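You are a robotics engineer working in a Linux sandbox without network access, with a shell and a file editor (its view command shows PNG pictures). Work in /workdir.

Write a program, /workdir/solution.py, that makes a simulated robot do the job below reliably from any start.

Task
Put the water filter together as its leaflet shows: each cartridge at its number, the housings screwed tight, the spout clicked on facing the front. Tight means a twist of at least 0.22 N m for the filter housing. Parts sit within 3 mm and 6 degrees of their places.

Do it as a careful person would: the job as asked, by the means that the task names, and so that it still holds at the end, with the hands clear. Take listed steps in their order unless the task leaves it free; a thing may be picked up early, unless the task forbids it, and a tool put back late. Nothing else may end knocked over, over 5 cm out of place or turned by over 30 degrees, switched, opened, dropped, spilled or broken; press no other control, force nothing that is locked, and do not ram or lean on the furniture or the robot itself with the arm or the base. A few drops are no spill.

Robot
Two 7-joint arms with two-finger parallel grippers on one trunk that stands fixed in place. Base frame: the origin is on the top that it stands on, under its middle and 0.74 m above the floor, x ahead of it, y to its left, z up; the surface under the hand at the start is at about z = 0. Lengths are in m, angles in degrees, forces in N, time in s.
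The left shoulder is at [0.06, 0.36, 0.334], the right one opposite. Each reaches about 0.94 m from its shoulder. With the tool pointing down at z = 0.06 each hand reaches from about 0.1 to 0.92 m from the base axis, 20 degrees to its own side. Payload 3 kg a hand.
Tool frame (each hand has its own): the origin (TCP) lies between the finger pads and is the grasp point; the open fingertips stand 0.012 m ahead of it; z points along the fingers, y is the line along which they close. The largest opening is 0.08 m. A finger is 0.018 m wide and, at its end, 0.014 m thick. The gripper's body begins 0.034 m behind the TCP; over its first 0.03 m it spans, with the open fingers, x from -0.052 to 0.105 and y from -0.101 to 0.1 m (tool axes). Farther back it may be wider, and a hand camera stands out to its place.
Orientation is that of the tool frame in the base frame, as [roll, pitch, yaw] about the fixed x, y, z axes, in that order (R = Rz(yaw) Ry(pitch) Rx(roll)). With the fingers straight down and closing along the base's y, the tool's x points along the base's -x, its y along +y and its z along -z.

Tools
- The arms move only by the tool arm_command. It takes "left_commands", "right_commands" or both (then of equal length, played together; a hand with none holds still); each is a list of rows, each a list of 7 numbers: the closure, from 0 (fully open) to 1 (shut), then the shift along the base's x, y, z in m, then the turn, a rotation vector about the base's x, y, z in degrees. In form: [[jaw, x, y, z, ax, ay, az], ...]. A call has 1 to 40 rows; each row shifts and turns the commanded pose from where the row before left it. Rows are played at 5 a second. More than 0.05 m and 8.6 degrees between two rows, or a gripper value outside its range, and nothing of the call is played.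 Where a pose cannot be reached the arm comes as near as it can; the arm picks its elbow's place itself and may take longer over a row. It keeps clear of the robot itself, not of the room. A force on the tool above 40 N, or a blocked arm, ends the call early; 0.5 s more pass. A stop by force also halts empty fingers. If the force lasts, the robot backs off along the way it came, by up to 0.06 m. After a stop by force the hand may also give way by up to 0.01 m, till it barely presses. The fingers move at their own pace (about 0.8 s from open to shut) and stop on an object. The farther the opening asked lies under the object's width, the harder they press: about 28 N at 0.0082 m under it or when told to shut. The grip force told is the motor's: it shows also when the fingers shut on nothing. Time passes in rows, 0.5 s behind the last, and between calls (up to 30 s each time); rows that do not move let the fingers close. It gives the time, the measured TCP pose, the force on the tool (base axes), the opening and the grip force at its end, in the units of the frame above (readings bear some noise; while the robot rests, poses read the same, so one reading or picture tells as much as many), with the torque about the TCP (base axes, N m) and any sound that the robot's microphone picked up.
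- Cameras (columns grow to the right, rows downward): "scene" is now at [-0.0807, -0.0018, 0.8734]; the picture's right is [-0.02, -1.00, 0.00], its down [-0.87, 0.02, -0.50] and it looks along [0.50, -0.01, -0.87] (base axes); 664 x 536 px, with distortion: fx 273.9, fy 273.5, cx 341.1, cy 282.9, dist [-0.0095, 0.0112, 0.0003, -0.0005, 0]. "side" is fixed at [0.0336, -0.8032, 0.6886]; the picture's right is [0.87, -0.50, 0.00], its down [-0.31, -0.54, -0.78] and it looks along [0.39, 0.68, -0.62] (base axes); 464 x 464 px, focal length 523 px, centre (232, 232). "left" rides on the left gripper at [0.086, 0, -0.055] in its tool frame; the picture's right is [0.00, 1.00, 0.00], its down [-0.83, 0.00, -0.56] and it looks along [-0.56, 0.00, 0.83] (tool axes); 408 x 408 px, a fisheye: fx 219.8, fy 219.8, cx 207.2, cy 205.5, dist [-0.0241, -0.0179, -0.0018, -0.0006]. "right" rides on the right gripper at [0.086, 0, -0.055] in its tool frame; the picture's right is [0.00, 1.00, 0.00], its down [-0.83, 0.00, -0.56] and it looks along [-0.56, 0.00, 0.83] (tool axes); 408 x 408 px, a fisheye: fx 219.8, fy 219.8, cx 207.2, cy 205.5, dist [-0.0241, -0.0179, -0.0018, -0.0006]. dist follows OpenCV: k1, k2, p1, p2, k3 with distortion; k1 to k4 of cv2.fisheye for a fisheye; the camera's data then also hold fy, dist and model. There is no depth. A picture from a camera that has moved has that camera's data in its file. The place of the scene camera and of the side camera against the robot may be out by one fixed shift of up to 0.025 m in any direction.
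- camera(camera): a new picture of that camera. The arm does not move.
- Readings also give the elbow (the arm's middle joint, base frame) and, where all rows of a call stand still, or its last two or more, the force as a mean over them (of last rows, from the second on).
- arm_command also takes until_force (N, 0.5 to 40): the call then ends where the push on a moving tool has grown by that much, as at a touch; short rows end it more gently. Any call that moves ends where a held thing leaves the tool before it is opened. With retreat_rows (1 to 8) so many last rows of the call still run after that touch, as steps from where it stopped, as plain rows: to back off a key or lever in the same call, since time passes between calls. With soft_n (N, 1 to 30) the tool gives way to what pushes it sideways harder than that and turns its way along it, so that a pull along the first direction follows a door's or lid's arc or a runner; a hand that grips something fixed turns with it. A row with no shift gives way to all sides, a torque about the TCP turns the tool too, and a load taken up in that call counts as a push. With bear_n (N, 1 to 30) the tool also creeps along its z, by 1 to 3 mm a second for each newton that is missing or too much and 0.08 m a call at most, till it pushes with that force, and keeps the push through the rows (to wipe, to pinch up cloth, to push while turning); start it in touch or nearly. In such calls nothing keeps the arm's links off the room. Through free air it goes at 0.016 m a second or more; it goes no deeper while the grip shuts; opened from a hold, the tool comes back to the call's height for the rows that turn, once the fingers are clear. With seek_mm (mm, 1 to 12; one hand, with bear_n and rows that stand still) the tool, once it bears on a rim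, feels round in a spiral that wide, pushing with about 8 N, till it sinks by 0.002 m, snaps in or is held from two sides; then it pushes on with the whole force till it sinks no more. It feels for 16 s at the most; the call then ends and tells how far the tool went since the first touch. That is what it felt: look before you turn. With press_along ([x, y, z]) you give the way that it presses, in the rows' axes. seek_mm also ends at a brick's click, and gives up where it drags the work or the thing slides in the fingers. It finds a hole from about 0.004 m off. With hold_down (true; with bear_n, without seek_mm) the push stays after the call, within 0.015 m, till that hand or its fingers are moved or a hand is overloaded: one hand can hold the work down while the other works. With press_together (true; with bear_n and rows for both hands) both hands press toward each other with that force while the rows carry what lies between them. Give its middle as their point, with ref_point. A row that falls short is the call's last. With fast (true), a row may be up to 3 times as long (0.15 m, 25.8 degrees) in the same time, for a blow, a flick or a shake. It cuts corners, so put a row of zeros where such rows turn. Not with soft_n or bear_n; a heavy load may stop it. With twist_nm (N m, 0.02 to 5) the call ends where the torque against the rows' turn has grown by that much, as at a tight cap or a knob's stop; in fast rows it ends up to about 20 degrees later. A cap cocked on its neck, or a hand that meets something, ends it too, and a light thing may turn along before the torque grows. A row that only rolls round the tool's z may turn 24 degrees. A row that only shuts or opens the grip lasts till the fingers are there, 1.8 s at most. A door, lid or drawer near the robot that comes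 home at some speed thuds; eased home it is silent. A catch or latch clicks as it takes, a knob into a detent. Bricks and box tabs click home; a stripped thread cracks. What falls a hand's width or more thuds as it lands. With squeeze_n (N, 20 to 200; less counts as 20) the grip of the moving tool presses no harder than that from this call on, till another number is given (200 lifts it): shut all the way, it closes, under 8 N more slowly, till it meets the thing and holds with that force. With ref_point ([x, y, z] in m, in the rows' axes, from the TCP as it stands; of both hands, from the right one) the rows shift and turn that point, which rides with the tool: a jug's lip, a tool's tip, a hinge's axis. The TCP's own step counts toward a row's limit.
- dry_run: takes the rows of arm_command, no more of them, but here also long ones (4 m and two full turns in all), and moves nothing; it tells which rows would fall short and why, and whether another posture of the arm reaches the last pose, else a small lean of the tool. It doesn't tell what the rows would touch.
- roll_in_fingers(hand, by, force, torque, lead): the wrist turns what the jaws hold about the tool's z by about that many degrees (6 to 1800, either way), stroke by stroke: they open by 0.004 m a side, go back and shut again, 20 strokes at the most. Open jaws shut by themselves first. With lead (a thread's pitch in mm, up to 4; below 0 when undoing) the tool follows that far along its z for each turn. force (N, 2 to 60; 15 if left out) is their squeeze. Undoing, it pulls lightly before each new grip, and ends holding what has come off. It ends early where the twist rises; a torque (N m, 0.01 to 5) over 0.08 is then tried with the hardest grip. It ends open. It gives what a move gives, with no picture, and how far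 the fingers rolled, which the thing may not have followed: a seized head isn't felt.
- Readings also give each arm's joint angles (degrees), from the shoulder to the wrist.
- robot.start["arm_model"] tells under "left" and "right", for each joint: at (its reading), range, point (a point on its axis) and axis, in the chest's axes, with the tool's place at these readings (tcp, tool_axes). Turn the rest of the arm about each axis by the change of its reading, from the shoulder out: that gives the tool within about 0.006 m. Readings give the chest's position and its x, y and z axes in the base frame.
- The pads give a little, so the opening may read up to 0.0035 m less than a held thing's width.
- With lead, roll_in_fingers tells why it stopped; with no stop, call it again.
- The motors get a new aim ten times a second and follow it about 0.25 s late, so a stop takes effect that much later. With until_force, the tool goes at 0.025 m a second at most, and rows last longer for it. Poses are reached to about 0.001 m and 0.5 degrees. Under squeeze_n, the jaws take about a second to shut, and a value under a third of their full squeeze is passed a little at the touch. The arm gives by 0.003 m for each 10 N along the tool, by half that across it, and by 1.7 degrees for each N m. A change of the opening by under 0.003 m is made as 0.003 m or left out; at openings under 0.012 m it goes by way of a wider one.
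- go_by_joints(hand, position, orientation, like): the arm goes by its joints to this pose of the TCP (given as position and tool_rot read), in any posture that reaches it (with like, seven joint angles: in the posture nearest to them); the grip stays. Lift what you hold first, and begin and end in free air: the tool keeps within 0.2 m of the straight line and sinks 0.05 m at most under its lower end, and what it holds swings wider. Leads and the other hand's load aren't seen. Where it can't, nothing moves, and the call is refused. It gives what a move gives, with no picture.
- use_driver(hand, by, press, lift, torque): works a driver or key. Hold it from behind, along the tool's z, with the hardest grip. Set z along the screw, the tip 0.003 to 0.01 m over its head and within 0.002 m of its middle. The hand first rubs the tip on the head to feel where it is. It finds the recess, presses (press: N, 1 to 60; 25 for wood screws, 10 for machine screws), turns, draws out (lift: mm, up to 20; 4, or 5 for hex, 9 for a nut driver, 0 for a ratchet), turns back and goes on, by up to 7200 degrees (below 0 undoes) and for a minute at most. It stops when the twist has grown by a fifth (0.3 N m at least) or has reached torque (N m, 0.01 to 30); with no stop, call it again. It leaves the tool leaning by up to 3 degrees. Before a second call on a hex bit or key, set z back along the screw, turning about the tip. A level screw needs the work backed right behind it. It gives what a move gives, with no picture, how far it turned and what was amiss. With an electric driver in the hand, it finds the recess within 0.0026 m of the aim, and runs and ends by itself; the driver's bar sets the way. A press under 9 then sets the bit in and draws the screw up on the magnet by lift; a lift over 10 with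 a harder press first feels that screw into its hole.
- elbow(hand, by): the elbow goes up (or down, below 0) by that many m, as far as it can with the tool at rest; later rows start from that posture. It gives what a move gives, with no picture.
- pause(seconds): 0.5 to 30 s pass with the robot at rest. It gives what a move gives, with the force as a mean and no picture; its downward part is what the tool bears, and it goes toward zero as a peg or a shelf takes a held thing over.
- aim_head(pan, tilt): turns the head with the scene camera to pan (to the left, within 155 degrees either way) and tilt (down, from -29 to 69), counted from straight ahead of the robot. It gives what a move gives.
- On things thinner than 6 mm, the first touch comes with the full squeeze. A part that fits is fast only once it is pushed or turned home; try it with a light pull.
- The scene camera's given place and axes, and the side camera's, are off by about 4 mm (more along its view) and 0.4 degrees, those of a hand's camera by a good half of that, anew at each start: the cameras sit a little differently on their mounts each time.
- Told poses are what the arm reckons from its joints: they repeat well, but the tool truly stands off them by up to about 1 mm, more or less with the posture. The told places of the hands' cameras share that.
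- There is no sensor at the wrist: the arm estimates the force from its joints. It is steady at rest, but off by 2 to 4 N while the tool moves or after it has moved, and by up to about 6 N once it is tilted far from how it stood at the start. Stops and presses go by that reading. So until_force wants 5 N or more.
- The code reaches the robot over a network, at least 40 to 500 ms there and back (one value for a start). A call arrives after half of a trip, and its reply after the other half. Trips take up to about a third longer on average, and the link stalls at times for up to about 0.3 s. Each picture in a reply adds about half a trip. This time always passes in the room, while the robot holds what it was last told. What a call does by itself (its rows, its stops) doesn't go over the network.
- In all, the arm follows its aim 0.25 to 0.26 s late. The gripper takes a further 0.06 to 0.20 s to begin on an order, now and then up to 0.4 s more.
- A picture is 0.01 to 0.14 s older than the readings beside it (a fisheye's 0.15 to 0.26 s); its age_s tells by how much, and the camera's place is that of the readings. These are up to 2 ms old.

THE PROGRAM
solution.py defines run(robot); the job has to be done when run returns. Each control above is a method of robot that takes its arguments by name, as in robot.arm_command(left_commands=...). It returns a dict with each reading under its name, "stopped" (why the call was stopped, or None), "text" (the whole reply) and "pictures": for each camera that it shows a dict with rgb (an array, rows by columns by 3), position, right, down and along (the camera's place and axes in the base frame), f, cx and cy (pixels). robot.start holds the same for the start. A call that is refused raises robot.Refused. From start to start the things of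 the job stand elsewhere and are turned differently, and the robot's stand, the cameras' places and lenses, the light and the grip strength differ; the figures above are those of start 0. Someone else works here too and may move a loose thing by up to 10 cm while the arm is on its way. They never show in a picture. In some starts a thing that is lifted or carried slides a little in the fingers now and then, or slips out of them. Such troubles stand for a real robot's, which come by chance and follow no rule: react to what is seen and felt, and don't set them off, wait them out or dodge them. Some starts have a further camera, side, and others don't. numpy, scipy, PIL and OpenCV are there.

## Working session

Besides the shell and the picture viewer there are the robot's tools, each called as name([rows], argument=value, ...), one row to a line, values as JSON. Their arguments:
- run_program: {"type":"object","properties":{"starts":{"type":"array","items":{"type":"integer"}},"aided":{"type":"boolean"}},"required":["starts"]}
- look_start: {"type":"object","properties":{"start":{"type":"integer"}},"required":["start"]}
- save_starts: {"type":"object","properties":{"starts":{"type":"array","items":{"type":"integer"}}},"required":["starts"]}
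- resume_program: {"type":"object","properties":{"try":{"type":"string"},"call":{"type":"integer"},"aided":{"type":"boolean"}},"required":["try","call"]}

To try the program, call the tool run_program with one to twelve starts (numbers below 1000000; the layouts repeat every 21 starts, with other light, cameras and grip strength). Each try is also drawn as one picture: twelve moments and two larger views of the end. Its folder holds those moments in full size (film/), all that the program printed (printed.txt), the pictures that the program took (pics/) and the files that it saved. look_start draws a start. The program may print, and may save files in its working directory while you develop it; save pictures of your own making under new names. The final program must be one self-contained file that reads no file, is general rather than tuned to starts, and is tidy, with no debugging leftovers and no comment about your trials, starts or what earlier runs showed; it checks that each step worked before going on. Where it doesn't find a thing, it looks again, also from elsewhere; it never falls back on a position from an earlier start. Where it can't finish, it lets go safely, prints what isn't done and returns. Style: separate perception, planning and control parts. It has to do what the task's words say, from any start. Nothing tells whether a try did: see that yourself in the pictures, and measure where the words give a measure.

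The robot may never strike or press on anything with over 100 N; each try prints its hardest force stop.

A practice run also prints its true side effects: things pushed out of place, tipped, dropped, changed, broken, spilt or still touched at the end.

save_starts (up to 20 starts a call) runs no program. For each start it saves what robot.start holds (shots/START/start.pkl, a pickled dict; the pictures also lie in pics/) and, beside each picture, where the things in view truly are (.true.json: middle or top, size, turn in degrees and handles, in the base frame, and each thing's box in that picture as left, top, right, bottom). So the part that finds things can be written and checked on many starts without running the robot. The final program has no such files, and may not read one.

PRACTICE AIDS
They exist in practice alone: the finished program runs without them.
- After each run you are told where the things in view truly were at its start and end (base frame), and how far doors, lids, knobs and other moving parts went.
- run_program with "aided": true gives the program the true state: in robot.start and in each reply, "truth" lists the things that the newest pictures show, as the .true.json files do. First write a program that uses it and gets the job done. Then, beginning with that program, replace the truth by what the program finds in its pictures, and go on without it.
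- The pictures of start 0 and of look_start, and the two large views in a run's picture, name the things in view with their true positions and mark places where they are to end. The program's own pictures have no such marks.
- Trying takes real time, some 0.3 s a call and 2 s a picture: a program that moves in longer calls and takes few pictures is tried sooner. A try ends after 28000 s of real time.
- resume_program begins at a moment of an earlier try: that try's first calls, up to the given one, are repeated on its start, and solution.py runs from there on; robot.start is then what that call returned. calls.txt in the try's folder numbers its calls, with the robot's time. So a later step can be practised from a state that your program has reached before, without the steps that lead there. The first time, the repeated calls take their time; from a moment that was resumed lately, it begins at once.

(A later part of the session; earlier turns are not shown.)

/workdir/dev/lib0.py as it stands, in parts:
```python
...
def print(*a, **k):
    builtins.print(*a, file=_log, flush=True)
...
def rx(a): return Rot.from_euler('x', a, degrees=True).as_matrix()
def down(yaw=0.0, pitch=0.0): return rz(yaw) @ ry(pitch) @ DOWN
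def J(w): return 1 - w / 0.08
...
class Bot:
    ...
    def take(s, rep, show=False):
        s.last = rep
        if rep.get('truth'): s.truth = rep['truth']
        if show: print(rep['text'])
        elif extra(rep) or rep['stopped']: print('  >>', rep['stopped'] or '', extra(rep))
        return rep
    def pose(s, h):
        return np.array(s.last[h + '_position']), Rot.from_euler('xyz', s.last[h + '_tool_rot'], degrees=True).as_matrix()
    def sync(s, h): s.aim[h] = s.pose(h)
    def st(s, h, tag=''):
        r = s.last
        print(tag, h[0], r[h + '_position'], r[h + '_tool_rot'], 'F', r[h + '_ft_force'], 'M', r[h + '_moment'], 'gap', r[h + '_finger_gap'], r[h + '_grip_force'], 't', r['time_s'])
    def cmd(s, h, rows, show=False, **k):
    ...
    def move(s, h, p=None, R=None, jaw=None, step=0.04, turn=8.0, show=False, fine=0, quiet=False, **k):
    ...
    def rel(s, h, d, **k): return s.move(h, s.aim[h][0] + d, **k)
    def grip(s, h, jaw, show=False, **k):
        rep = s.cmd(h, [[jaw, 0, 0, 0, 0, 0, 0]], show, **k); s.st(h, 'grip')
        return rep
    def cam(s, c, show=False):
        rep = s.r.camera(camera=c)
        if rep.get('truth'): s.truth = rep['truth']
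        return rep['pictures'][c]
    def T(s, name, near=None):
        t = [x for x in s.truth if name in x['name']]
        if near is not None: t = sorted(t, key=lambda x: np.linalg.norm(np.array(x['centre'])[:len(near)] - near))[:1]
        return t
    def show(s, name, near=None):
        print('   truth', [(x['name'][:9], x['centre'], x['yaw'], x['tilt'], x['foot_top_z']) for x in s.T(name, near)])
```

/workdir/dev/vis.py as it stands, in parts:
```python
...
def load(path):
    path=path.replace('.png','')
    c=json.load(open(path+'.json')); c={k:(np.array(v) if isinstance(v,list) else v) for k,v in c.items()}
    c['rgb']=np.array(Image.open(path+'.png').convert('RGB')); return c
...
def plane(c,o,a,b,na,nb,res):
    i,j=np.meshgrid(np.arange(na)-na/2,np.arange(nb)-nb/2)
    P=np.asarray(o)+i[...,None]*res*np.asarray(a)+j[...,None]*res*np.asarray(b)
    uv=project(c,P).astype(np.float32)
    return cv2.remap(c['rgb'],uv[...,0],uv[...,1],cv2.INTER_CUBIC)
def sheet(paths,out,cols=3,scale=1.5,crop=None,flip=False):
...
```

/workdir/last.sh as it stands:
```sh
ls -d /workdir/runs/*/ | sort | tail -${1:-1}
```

View /workdir/v/a.png

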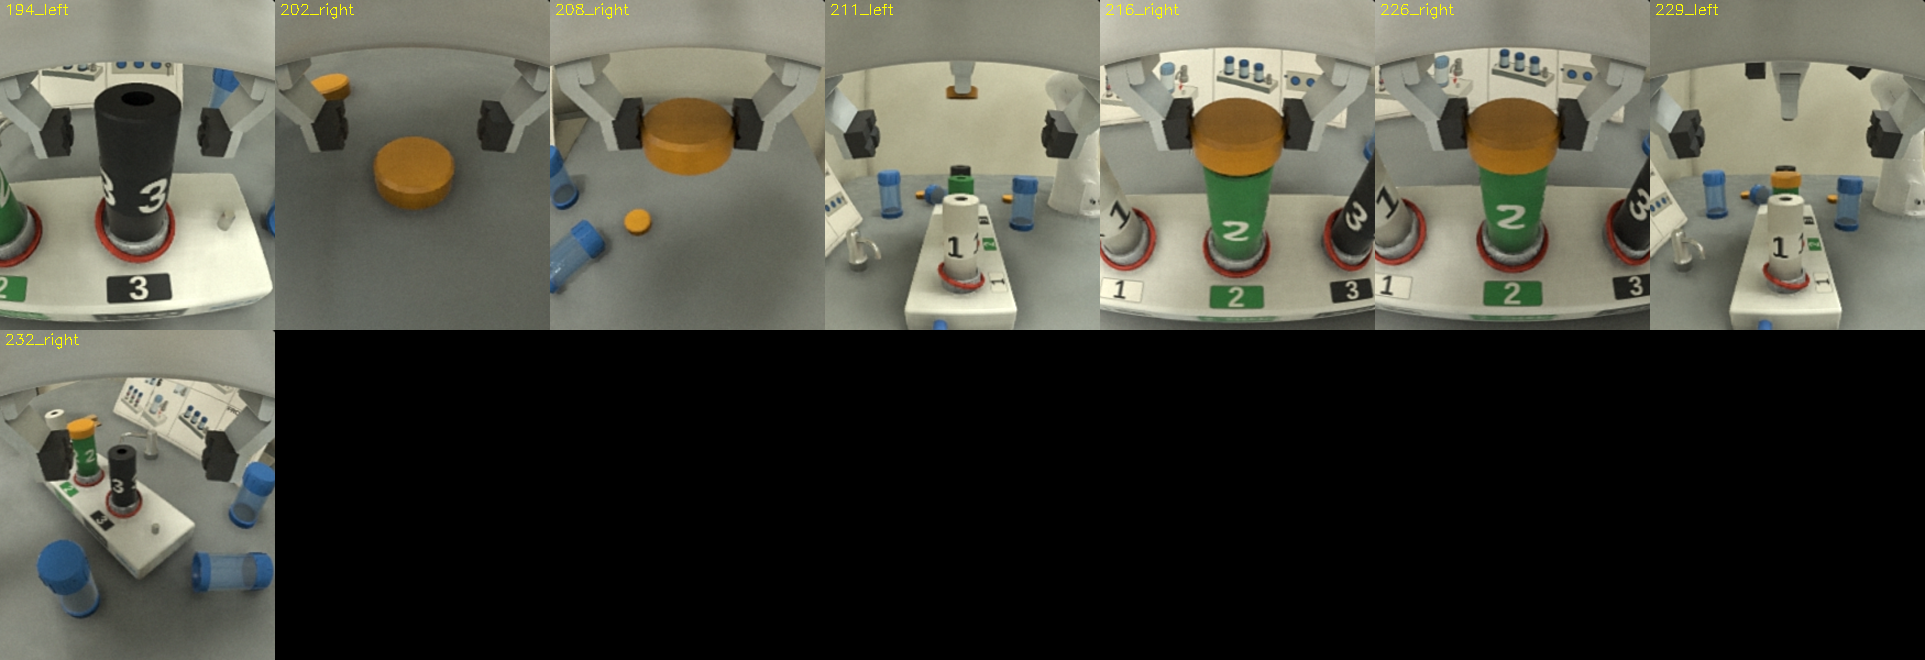

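```bash
cd /workdir; cat > dev/e7.py <<'E'
def run(robot):
    b = Bot(robot); L = 'left'; R = 'right'
    NY = [0.0115, -0.0785, -0.1685]
    b.move(L, [0.37, -0.168, 0.25], down(0), quiet=True)
    b.move(L, [0.37, 0.25, 0.25], quiet=True)
    b.move(L, [0.37, 0.14, 0.20], down(-90, -35), jaw=0, quiet=True)
    b.move(R, [0.37, -0.4, 0.25], down(0), jaw=J(0.06), quiet=True)
    x, y = 0.375, -0.506
    b.move(R, [x, y, 0.04], quiet=True); b.move(R, [x, y, 0.0145], step=0.005, quiet=True)
    b.grip(R, 1.0, squeeze_n=25); b.move(R, [x, y, 0.25], quiet=True)
    b.move(R, [0.3695, NY[1], 0.25], quiet=True); b.move(R, [0.3695, NY[1], 0.155], fine=2, quiet=True)
    b.move(R, [0.3695, NY[1], 0.139], step=0.002, quiet=True)
    b.grip(R, 0); b.rel(R, [0, 0, 0.1], quiet=True)
    x, y = 0.53, -0.291
    b.move(R, [x, y, 0.25], jaw=0, quiet=True)
    b.move(R, [x, y, 0.14], quiet=True); b.cam(R)
    b.move(R, [x, y, 0.09], step=0.02, fine=2)
    b.grip(R, 1.0, squeeze_n=200)
    b.move(R, [x, y, 0.29], quiet=True); b.cam(R); b.show('housing', [x, y])
    off = np.array(b.T('housing', [x, y])[0]['centre']) - b.pose(R)[0]; print(off)
    b.move(R, [0.37 - off[0], NY[1] - off[1], 0.29], quiet=True); b.cam(L)
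    b.move(R, [0.37 - off[0], NY[1] - off[1], 0.24], fine=3); b.cam(R); b.cam(L); b.show('housing', [0.37, NY[1]])
    for k in range(12):
        rep = b.rel(R, [0, 0, -0.01], step=0.002, until_force=8, quiet=k < 8)
        if rep['stopped']: break
    b.st(R); b.cam(R); b.cam(L); b.show('housing', [0.37, NY[1]])
    for k in range(4):
        rep = b.take(robot.roll_in_fingers(hand=R, by=180, force=20, torque=0.3, lead=3), show=k == 0); b.sync(R); b.st(R)
        b.cam(R); b.show('housing', [0.37, NY[1]]); b.show('base')
E
cat dev/lib0.py dev/e7.py > solution.py
```

```text
(no output)
```

resume_program(try="runs/008_start0", call=162, aided=true)

```text
start 0: the program ran to its end; ended at 342 s after 52 calls; force stops 0; side effects: none; picture: runs/011_start0/film.png
truly, at the start (base frame, m): sealing ring middle [0.368, 0.168, 0.021], turned -93.0 degrees; sediment cartridge middle [0.362, 0.303, 0.048], turned -61.0 degrees; end cap middle [0.375, -0.506, 0.007], turned 13.0 degrees; sealing ring middle [0.44, 0.164, 0.021], turned -93.0 degrees; carbon cartridge middle [0.291, 0.143, 0.048], turned -48.0 degrees; end cap middle [0.478, -0.432, 0.007], turned 24.0 degrees; sealing ring middle [0.512, 0.159, 0.021], turned -93.0 degrees; block cartridge middle [0.492, 0.348, 0.048], turned 77.0 degrees; end cap middle [0.236, -0.396, 0.007], turned -145.0 degrees; filter housing middle [0.242, -0.228, 0.052], turned -92.0 degrees; filter housing middle [0.409, -0.342, 0.026], turned -133.0 degrees; filter housing middle [0.53, -0.291, 0.052], turned -93.0 degrees; filter spout middle [0.506, -0.053, 0.031], turned -126.0 degrees; filter leaflet middle [0.695, -0.046, 0.133], turned -92.0 degrees; seal rest middle [0.44, 0.164, 0.009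], turned -93.0 degrees; water filter base middle [0.37, -0.093, 0.03], turned -90.0 degrees
truly, at the end (base frame, m): sealing ring middle [0.369, 0.011, 0.049], turned -93.0 degrees; sediment cartridge middle [0.37, 0.011, 0.086], turned -63.0 degrees; end cap middle [0.369, -0.079, 0.134], turned 12.0 degrees; sealing ring middle [0.369, -0.079, 0.041], turned -76.0 degrees; carbon cartridge middle [0.37, -0.078, 0.086], turned -48.0 degrees; end cap middle [0.478, -0.432, 0.007], turned 24.0 degrees; sealing ring middle [0.369, -0.17, 0.05], turned -96.0 degrees; block cartridge middle [0.37, -0.169, 0.086], turned 72.0 degrees; end cap middle [0.236, -0.396, 0.007], turned -145.0 degrees; filter housing middle [0.242, -0.228, 0.052], turned -92.0 degrees; filter housing middle [0.409, -0.342, 0.026], turned -133.0 degrees; filter housing middle [0.37, -0.079, 0.098], turned -96.0 degrees; filter spout middle [0.506, -0.053, 0.031], turned -126.0 degrees; water filter base middle [0.37, -0.094, 0.03], turned -90.0 degrees; seal rest middle [0.438, 0.168, 0.009], turned -95.0 degrees; filter leaflet middle [0.695, -0.046, 0.133], turned -92.0 degrees
```

```bash
cd /workdir; R=$(sh last.sh); cut -c1-400 $R/log.txt | grep -v "^left_\|^chest"; tail -12 $R/calls.txt; cd dev; python3 -c "
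from vis import *
import glob
f=sorted(glob.glob('$R/pics/*.png'))[-11:]
sheet(f[:7]+f[-1:],'../v/a.png',4,1.6,crop=(80,100,330,400),flip=True)
"
```

```text
grip r [0.3746, -0.5058, 0.0143] [179.9, 0.0, -179.7] F [-1.2, 0.2, 1.1] M [0.0, 0.0, -0.02] gap 0.0388 24.0 t 224.0
grip r [0.3686, -0.0778, 0.141] [179.9, -0.1, 179.7] F [-0.4, 0.1, 1.2] M [-0.06, 0.02, 0.02] gap 0.0796 0.0 t 236.1
 r [0.5299, -0.291, 0.0904] [179.9, 0.0, 179.7] F [-0.8, 0.1, 0.1] M [-0.01, -0.09, 0.06] gap 0.0796 0.0 t 245.4
grip r [0.53, -0.291, 0.0901] [179.8, 0.0, 179.7] F [-1.2, 0.1, 0.3] M [-0.06, -0.03, -0.01] gap 0.0519 28.4 t 247.2
   truth [('filter ho', [0.531, -0.29, 0.252], -93.0, 0, [0.2, 0.304])]
[ 0.0006  0.0003 -0.0379]
 r [0.3693, -0.0793, 0.24] [179.8, 0.0, -179.8] F [-1.6, 0.5, 0.0] M [-0.07, -0.05, -0.03] gap 0.0519 28.3 t 255.2
   truth [('filter ho', [0.37, -0.079, 0.202], -93.0, 0, [0.15, 0.254])]
 r [0.3683, -0.0793, 0.1492] [179.8, 0.0, -179.8] F [-1.5, 1.3, 0.6] M [0.0, -0.09, -0.02] gap 0.0519 27.9 t 272.5
  >> stopped in row 6 (right hand): the force on the tool changed by as much as was asked; the commanded pose now lies on the row's line, as far along as the tool got {}
 r [0.3675, -0.0787, 0.1422] [-180.0, 0.0, -179.7] F [-0.6, 1.9, 0.5] M [-0.26, 0.03, 0.0] gap 0.0519 28.3 t 274.3
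 r [0.3675, -0.0787, 0.1422] [-180.0, 0.0, -179.7] F [-0.6, 1.9, 0.5] M [-0.26, 0.03, 0.0] gap 0.0519 28.3 t 274.3
   truth [('filter ho', [0.37, -0.079, 0.104], -94.0, 0, [0.052, 0.156])]
time_s: 291.1
right_position: [0.3694, -0.0779, 0.1406]
right_tool_rot: [179.9, 0.2, 179.8]
right_ft_force: [-1.2, 0.4, 0.6]
right_mean force: [-1.23, -0.01, 0.57]
right_moment: [-0.07, -0.04, -0.14]
right_finger_gap: 0.066
right_grip_force: 0.1
right_joint angles: [6.8, -0.5, 35.7, 153.1, 0.5, 27.0, 42.2]
right_elbow: [0.1179, -0.3051, 0.6511]
head pan, tilt: [-1.3, 60.3]
stops so far: 2, the hardest at 73 N
fingers rolled: 180.0
strokes: 2
 r [0.3694, -0.0779, 0.1406] [179.9, 0.2, 179.8] F [-1.2, 0.4, 0.6] M [-0.07, -0.04, -0.14] gap 0.066 0.1 t 291.1
   truth [('filter ho', [0.37, -0.079, 0.103], 85.0, 0, [0.051, 0.155])]
   truth [('water fil', [0.37, -0.094, 0.03], -90.0, 0, [0.0, 0.06])]
  >>  {'fingers rolled': 180.0, 'strokes': 2}
 r [0.3693, -0.0781, 0.139] [179.7, 0.5, 179.9] F [-1.8, 0.3, -0.1] M [-0.04, -0.14, 0.0] gap 0.0658 0.1 t 308.2
   truth [('filter ho', [0.37, -0.079, 0.101], -95.0, 0, [0.049, 0.153])]
   truth [('water fil', [0.37, -0.094, 0.03], -90.0, 0, [0.0, 0.06])]
  >>  {'fingers rolled': 180.0, 'strokes': 2}
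 r [0.3693, -0.0791, 0.137] [179.9, 0.8, 179.6] F [-1.6, -0.1, 0.5] M [-0.07, -0.14, -0.03] gap 0.0658 0.0 t 325.3
   truth [('filter ho', [0.37, -0.079, 0.1], 85.0, 0, [0.048, 0.152])]
   truth [('water fil', [0.37, -0.094, 0.03], -90.0, 0, [0.0, 0.06])]
  >>  {'fingers rolled': 180.0, 'strokes': 2}
 r [0.3701, -0.0783, 0.1366] [-179.8, 0.9, 179.6] F [-1.0, 0.7, 0.3] M [-0.07, -0.08, -0.01] gap 0.0658 0.1 t 342.1
   truth [('filter ho', [0.37, -0.079, 0.098], -96.0, 0, [0.046, 0.15])]
   truth [('water fil', [0.37, -0.094, 0.03], -90.0, 0, [0.0, 0.06])]
203 272.5 s arm_command
204 274.3 s arm_command
205 274.5 s camera
206 274.7 s camera
207 291.1 s roll_in_fingers
208 291.2 s camera
209 308.2 s roll_in_fingers
210 308.3 s camera
211 325.3 s roll_in_fingers
212 325.4 s camera
213 342.1 s roll_in_fingers
214 342.3 s camera
```

View /workdir/v/a.png

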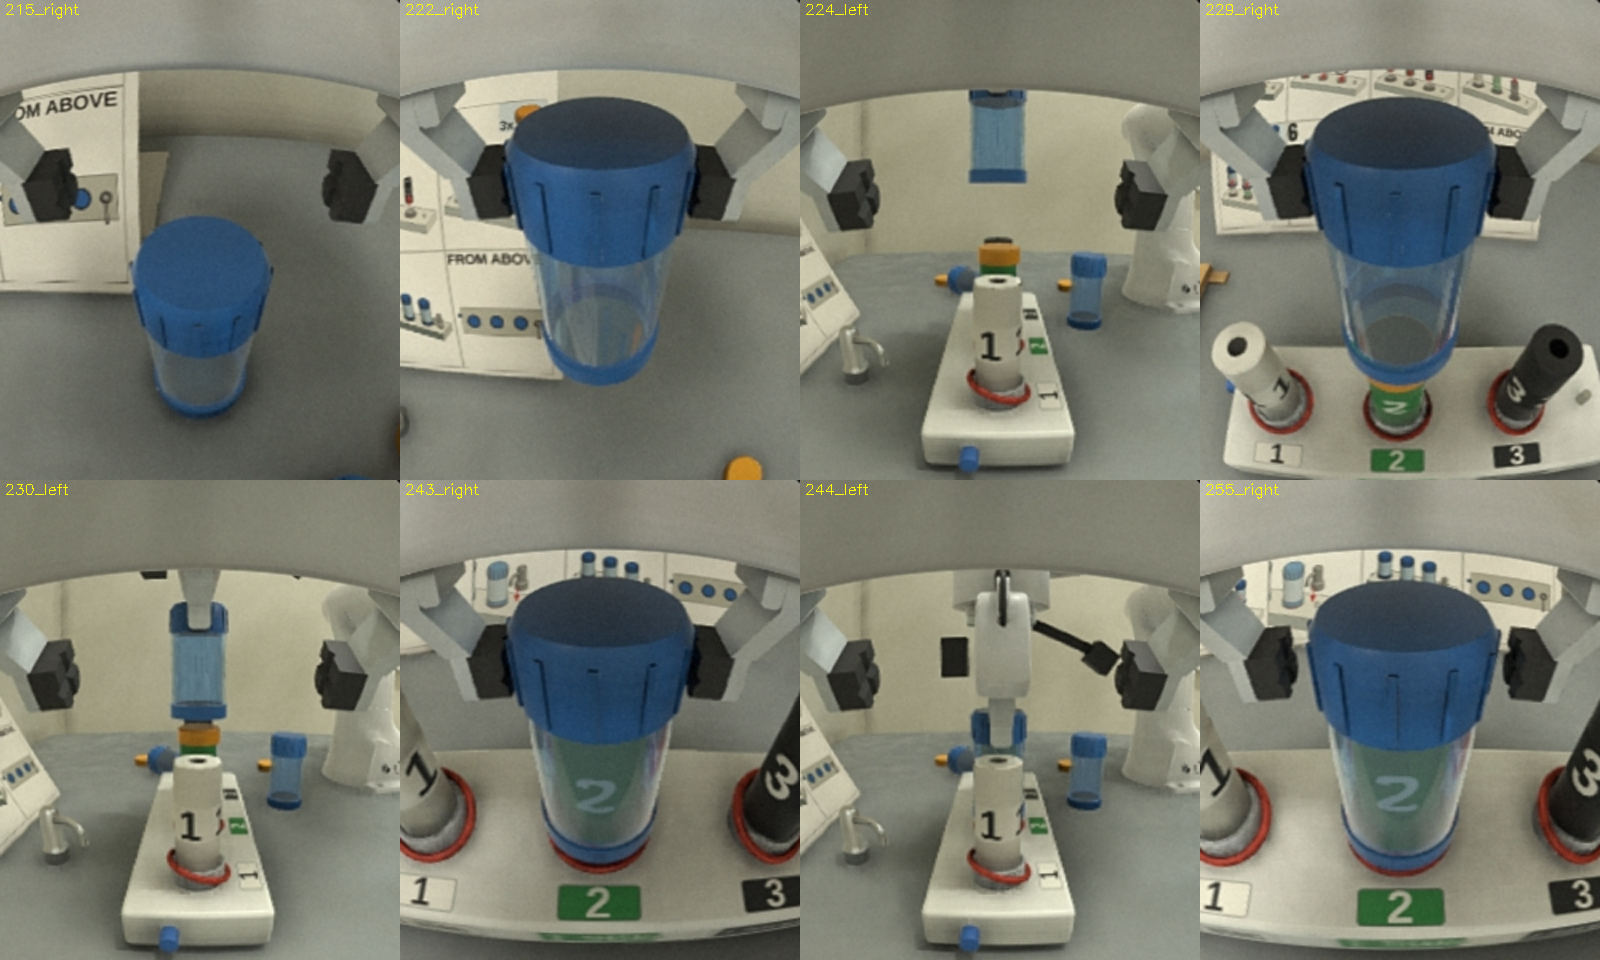

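```bash
cd /workdir; cat > dev/e8.py <<'E'
def run(robot):
    b = Bot(robot); L = 'left'; R = 'right'
    NY = [0.0115, -0.0785, -0.1685]
    p0 = b.pose(R)[0]
    b.move(R, R=down(90), turn=8.5, quiet=True)
    done = False
    for k in range(4):
        b.grip(R, 1.0, squeeze_n=200)
        for j in range(4):
            rep = b.cmd(R, [[1, 0, 0, -0.003 * 15 / 360, 0, 0, -15]] * 3, twist_nm=0.45); b.st(R)
            if rep['stopped']: done = True; break
        b.cam(R); b.show('housing', [0.37, NY[1]]); b.show('base')
        if done: break
        b.grip(R, J(0.066))
        b.cmd(R, [[J(0.066), 0, 0, 0, 0, 0, 22.5]] * 8)
    for j in range(6):
        rep = b.cmd(R, [[1, 0, 0, 0, 0, 0, -2]] * 2 + [[1, 0, 0, 0, 0, 0, 0]] * 2); b.st(R); b.show('base')
        if abs(rep['right_moment'][2]) > 0.9: break
    b.cam(R); b.show('housing', [0.37, NY[1]]); b.show('base')
    b.grip(R, J(0.066)); b.cam(R); b.show('housing', [0.37, NY[1]]); b.show('base'); b.show('ring')
    b.rel(R, [0, 0, 0.1], quiet=True)
    b.move(R, [0.4, -0.2, 0.25], down(0), quiet=True)
    b.move(L, [0.42, 0.14, 0.25], down(-90, -35), quiet=True)
    # spout: fingers close across the tube
    ax = np.array([0.5258, -0.0674])
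    b.move(R, [*ax, 0.25], down(-36), jaw=J(0.05), quiet=True)
    b.move(R, [*ax, 0.10], quiet=True); b.cam(R)
    b.move(R, [*ax, 0.05], step=0.01, fine=2); b.cam(R)
    b.grip(R, 1.0); b.move(R, [*ax, 0.25], quiet=True); b.cam(R); b.show('spout')
    b.move(R, [0.40, -0.05, 0.27], down(90), quiet=True); b.move(L, [0.40, 0.10, 0.25], quiet=True); b.cam(L)
    b.move(R, [0.40, -0.05, 0.27], down(0), quiet=True); b.cam(L)
    b.move(R, [0.40, -0.07, 0.27], rx(50) @ down(0), quiet=True); b.cam(L); b.show('spout')
E
cat dev/lib0.py dev/e8.py > solution.py
```

```text
(no output)
```

resume_program(try="runs/011_start0", call=214, aided=true)

```text
start 0: the program ran to its end; ended at 410 s after 49 calls; force stops 0; side effects: filter spout is still touched; picture: runs/012_start0/film.png
truly, at the start (base frame, m): sealing ring middle [0.368, 0.168, 0.021], turned -93.0 degrees; sediment cartridge middle [0.362, 0.303, 0.048], turned -61.0 degrees; end cap middle [0.375, -0.506, 0.007], turned 13.0 degrees; sealing ring middle [0.44, 0.164, 0.021], turned -93.0 degrees; carbon cartridge middle [0.291, 0.143, 0.048], turned -48.0 degrees; end cap middle [0.478, -0.432, 0.007], turned 24.0 degrees; sealing ring middle [0.512, 0.159, 0.021], turned -93.0 degrees; block cartridge middle [0.492, 0.348, 0.048], turned 77.0 degrees; end cap middle [0.236, -0.396, 0.007], turned -145.0 degrees; filter housing middle [0.242, -0.228, 0.052], turned -92.0 degrees; filter housing middle [0.409, -0.342, 0.026], turned -133.0 degrees; filter housing middle [0.53, -0.291, 0.052], turned -93.0 degrees; filter spout middle [0.506, -0.053, 0.031], turned -126.0 degrees; filter leaflet middle [0.695, -0.046, 0.133], turned -92.0 degrees; seal rest middle [0.44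, 0.164, 0.009], turned -93.0 degrees; water filter base middle [0.37, -0.093, 0.03], turned -90.0 degrees
truly, at the end (base frame, m): sealing ring middle [0.368, 0.011, 0.049], turned -93.0 degrees; sediment cartridge middle [0.37, 0.011, 0.086], turned -63.0 degrees; end cap middle [0.369, -0.079, 0.134], turned 13.0 degrees; sealing ring middle [0.369, -0.079, 0.04], turned -77.0 degrees; carbon cartridge middle [0.369, -0.079, 0.086], turned -48.0 degrees; end cap middle [0.478, -0.432, 0.007], turned 24.0 degrees; sealing ring middle [0.368, -0.17, 0.05], turned -96.0 degrees; block cartridge middle [0.37, -0.169, 0.086], turned 72.0 degrees; end cap middle [0.236, -0.396, 0.007], turned -145.0 degrees; filter housing middle [0.242, -0.228, 0.052], turned -92.0 degrees; filter housing middle [0.409, -0.342, 0.026], turned -133.0 degrees; filter housing middle [0.369, -0.079, 0.095], turned -101.0 degrees; filter spout middle [0.376, -0.056, 0.258], turned -91.0 degrees; seal rest middle [0.438, 0.168, 0.009], turned -95.0 degrees; water filter base middle [0.369, -0.094, 0.03], turned -90.0 degrees; filter leaflet middle [0.695, -0.046, 0.133], turned -92.0 degrees
```

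```bash
cd /workdir; R=$(sh last.sh); cut -c1-400 $R/log.txt | grep -v "^left_\|^chest"; tail -2 $R/calls.txt; cd dev; python3 -c "
from vis import *
import glob
f=sorted(glob.glob('$R/pics/*.png'))[-7:]
sheet(f,'../v/a.png',4,2,crop=(80,140,330,380),flip=True)
"
```

```text
grip r [0.37, -0.0785, 0.1366] [-179.7, 0.0, -89.8] F [-1.6, 1.2, 0.9] M [-0.17, 0.0, -0.07] gap 0.0517 28.2 t 347.0
 r [0.3702, -0.0787, 0.1362] [-179.7, 0.0, -135.0] F [-1.0, 1.5, -0.5] M [-0.13, -0.02, 0.0] gap 0.0517 28.1 t 348.3
 r [0.3702, -0.0789, 0.1359] [-179.7, 0.0, 179.8] F [-0.2, 0.4, 1.4] M [-0.12, 0.16, 0.02] gap 0.0517 27.9 t 349.6
 r [0.3701, -0.0791, 0.1355] [-179.7, 0.0, 134.8] F [-1.5, -3.2, 0.8] M [-0.06, -0.15, 0.02] gap 0.0517 27.9 t 350.9
 r [0.3698, -0.0791, 0.135] [-179.8, -0.2, 89.6] F [-2.3, -4.1, 2.1] M [0.18, -0.03, 0.06] gap 0.0517 28.1 t 354.8
   truth [('filter ho', [0.37, -0.079, 0.097], 83.0, 0, [0.044, 0.149])]
   truth [('water fil', [0.37, -0.094, 0.03], -90.0, 0, [0.0, 0.06])]
grip r [0.3698, -0.0792, 0.135] [-179.8, -0.2, 89.4] F [-1.2, 0.6, 0.1] M [-0.12, 0.01, 0.08] gap 0.0656 0.0 t 356.6
grip r [0.3699, -0.0782, 0.1352] [-180.0, -0.1, -89.9] F [-1.7, 0.7, 0.4] M [-0.14, -0.29, -0.13] gap 0.0517 27.9 t 360.5
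 r [0.37, -0.0784, 0.1348] [-180.0, -0.1, -135.0] F [-5.3, -2.2, 6.7] M [0.65, 0.41, 0.03] gap 0.0517 28.1 t 361.9
 r [0.3695, -0.0787, 0.1343] [180.0, -0.1, 180.0] F [3.8, 4.5, -4.4] M [-0.36, 0.03, -0.03] gap 0.0517 27.7 t 363.1
 r [0.3694, -0.0789, 0.134] [180.0, -0.2, 134.7] F [-3.8, 0.7, 0.8] M [-0.1, -0.2, 0.0] gap 0.0517 27.9 t 364.4
 r [0.369, -0.0792, 0.1335] [-179.9, -0.2, 90.4] F [-3.9, -3.4, 0.6] M [0.2, -0.04, 0.31] gap 0.0517 27.8 t 365.6
   truth [('filter ho', [0.369, -0.079, 0.095], -97.0, 0, [0.043, 0.147])]
   truth [('water fil', [0.369, -0.094, 0.03], -90.0, 0, [0.0, 0.06])]
grip r [0.369, -0.0792, 0.1335] [-179.9, -0.1, 90.4] F [0.1, 1.0, 0.6] M [-0.08, -0.01, 0.11] gap 0.0656 0.1 t 367.3
grip r [0.3691, -0.0786, 0.1343] [-180.0, -0.1, -89.7] F [-6.2, -1.1, 3.8] M [0.17, 0.15, 0.1] gap 0.0517 27.6 t 371.4
  >> stopped in row 2 (right hand): the torque grew by the amount asked; the commanded pose is now the measured one {}
 r [0.3695, -0.0783, 0.1345] [180.0, 0.1, -95.1] F [-0.2, 2.2, 0.7] M [-0.35, -0.56, -0.43] gap 0.0519 28.0 t 372.4
   truth [('filter ho', [0.369, -0.079, 0.095], -99.0, 0, [0.043, 0.147])]
   truth [('water fil', [0.369, -0.094, 0.03], -90.0, 0, [0.0, 0.06])]
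 r [0.3696, -0.0782, 0.1344] [-179.9, 0.0, -97.1] F [0.2, 1.4, -0.1] M [-0.15, -0.75, 0.55] gap 0.0519 28.2 t 374.2
   truth [('water fil', [0.369, -0.094, 0.03], -90.0, 0, [0.0, 0.06])]
 r [0.3695, -0.0785, 0.1346] [-179.9, -0.1, -101.1] F [0.3, 0.7, 0.6] M [-0.03, 0.36, 0.89] gap 0.052 27.9 t 375.7
   truth [('water fil', [0.369, -0.094, 0.03], -90.0, 0, [0.0, 0.06])]
 r [0.3696, -0.0784, 0.1347] [-179.9, -0.1, -105.5] F [-1.3, -0.4, 0.3] M [-0.17, -0.67, 0.37] gap 0.0519 27.8 t 377.2
   truth [('water fil', [0.369, -0.094, 0.03], -90.0, 0, [0.0, 0.06])]
 r [0.3698, -0.0777, 0.1349] [-180.0, 0.0, -109.7] F [1.7, 2.7, 1.5] M [0.15, 0.25, 0.48] gap 0.0513 27.5 t 378.7
   truth [('water fil', [0.369, -0.094, 0.03], -90.0, 0, [0.0, 0.06])]
 r [0.37, -0.0772, 0.1349] [-179.9, 0.1, -112.9] F [3.1, 1.1, 2.3] M [0.39, 0.48, 0.83] gap 0.0512 26.4 t 380.2
   truth [('water fil', [0.369, -0.094, 0.03], -90.0, 0, [0.0, 0.06])]
 r [0.3697, -0.0781, 0.1349] [-180.0, 0.1, -117.0] F [2.5, 2.5, 0.7] M [-0.41, -0.58, 0.3] gap 0.0517 27.7 t 381.7
   truth [('water fil', [0.369, -0.094, 0.03], -90.0, 0, [0.0, 0.06])]
   truth [('filter ho', [0.369, -0.079, 0.095], -101.0, 0, [0.043, 0.147])]
   truth [('water fil', [0.369, -0.094, 0.03], -90.0, 0, [0.0, 0.06])]
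grip r [0.3691, -0.0785, 0.1341] [-179.9, 0.1, -118.2] F [0.0, 0.8, 0.7] M [-0.14, 0.14, -0.14] gap 0.0656 0.1 t 383.0
   truth [('filter ho', [0.369, -0.079, 0.095], -101.0, 0, [0.043, 0.147])]
   truth [('water fil', [0.369, -0.094, 0.03], -90.0, 0, [0.0, 0.06])]
   truth [('sealing r', [0.368, 0.011, 0.049], -93.0, 18, [0.036, 0.062]), ('sealing r', [0.369, -0.079, 0.04], -77.0, 0, [0.038, 0.043]), ('sealing r', [0.368, -0.17, 0.05], -96.0, 21, [0.034, 0.066])]
 r [0.5257, -0.0677, 0.0507] [-180.0, -0.1, 144.8] F [-1.6, 0.4, 1.2] M [-0.01, -0.15, 0.02] gap 0.0496 0.1 t 394.9
grip r [0.5257, -0.0677, 0.0507] [-180.0, -0.1, 144.8] F [-1.6, 0.5, 1.2] M [0.03, -0.2, -0.03] gap 0.0219 27.8 t 396.4
   truth [('filter sp', [0.505, -0.052, 0.231], -126.0, 0, [0.2, 0.263])]
   truth [('filter sp', [0.376, -0.056, 0.258], -91.0, 50, [0.226, 0.29])]
262 409.3 s arm_command
263 409.5 s camera
```

View /workdir/v/a.png

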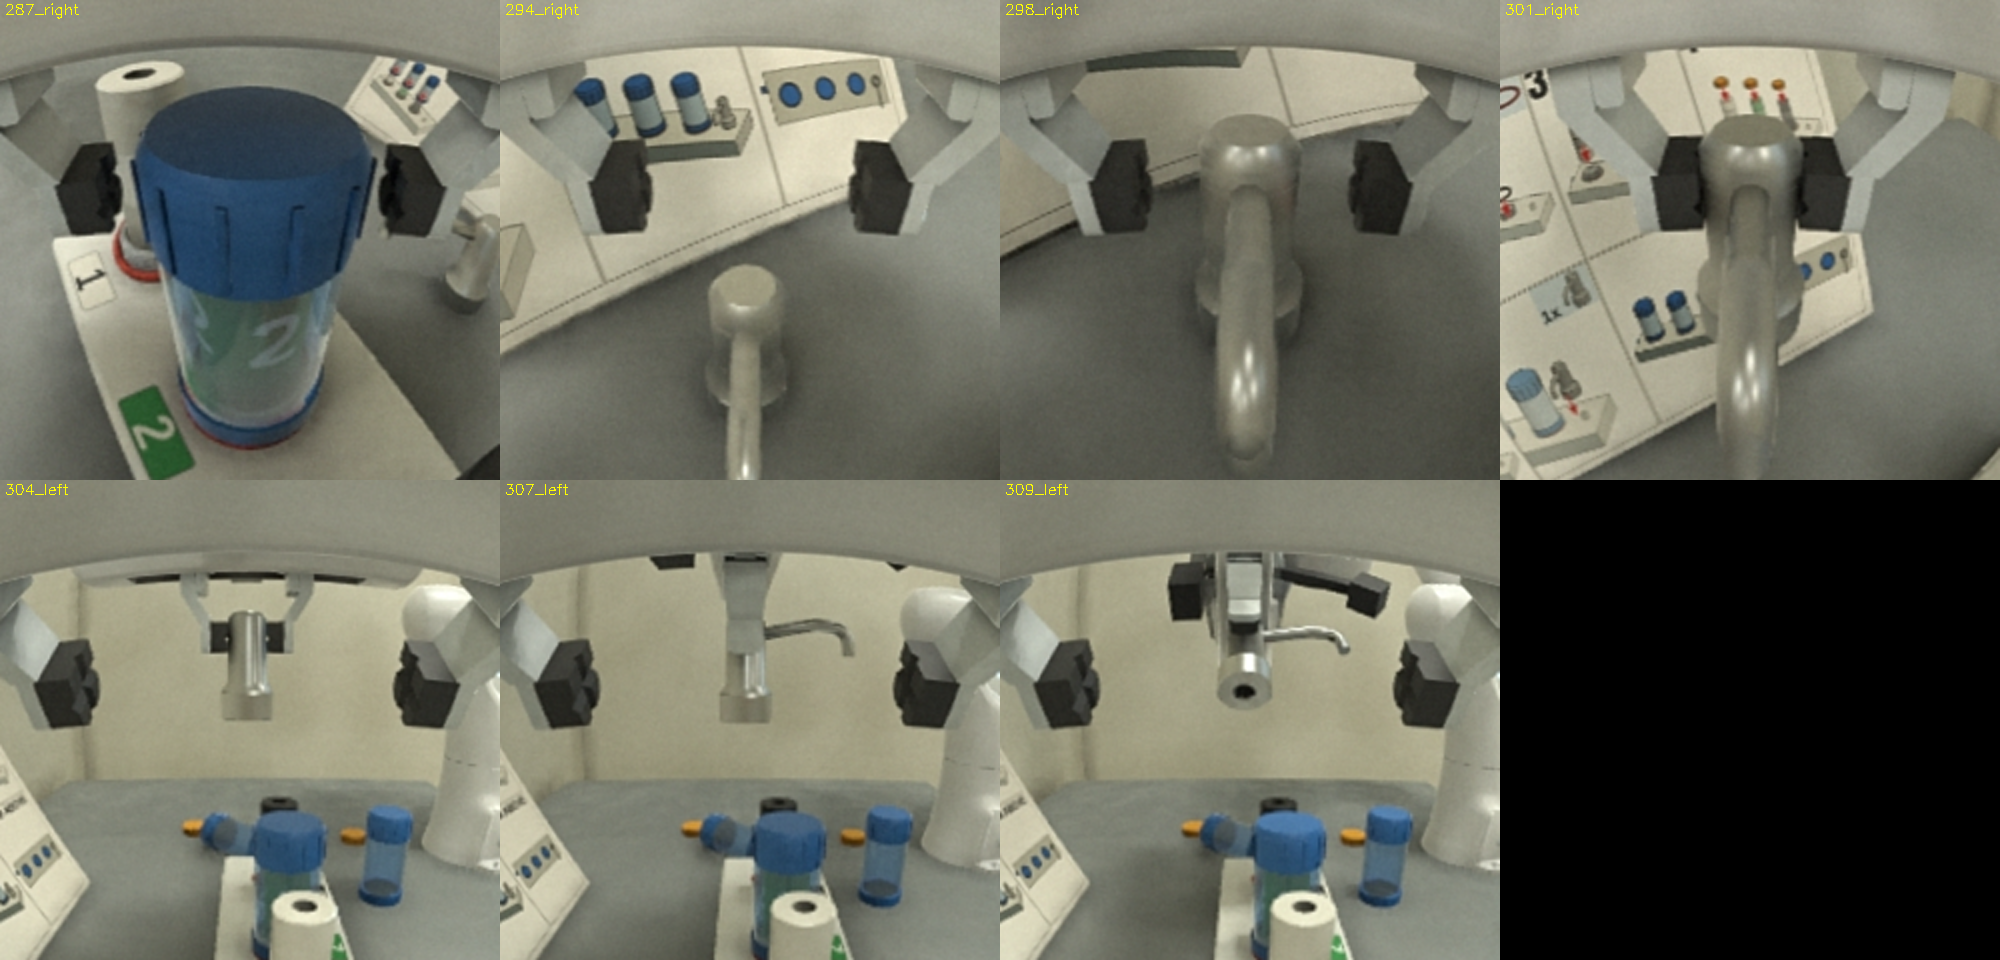

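```bash
cd /workdir/dev; cat >> vis.py <<'E'
def gridded(c,o,a,b,wa,wb,res,grid=0.01):
    im=plane(c,o,a,b,int(wa/res),int(wb/res),res).copy(); H,W=im.shape[:2]; ov=im.copy()
    for g in np.arange(-int(wa/2/grid),int(wa/2/grid)+1)*grid:
        i=int(round(g/res+W/2)); cv2.line(ov,(i,0),(i,H),(255,0,255),1); cv2.putText(im,'%d'%round(g*1000),(i+2,10),0,0.35,(255,0,0),1)
    for g in np.arange(-int(wb/2/grid),int(wb/2/grid)+1)*grid:
        j=int(round(g/res+H/2)); cv2.line(ov,(0,j),(W,j),(255,0,255),1); cv2.putText(im,'%d'%round(g*1000),(2,j-2),0,0.35,(255,0,0),1)
    return cv2.addWeighted(im,0.8,ov,0.2,0)
E
python3 -c "
from vis import *
d='../runs/012_start0/pics/'
a=gridded(load(d+'307_left'),[0.40,-0.05,0.27],[-1,0,0],[0,0,-1],0.16,0.13,0.0002)
b=gridded(load(d+'304_left'),[0.40,-0.05,0.27],[-1,0,0],[0,0,-1],0.22,0.13,0.0002)
d='../runs/011_start0/pics/'
e=gridded(load(d+'230_left'),[0.3693,-0.0793,0.20],[-1,0,0],[0,0,-1],0.16,0.16,0.0002)
f=gridded(load(d+'244_left'),[0.3675,-0.0787,0.1422+0.05],[-1,0,0],[0,0,-1],0.22,0.16,0.0002)
W=np.vstack([np.hstack([a,b]),np.hstack([e,f])]); Image.fromarray(W).save('../v/a.png')
"
```

```text
(no output)
```

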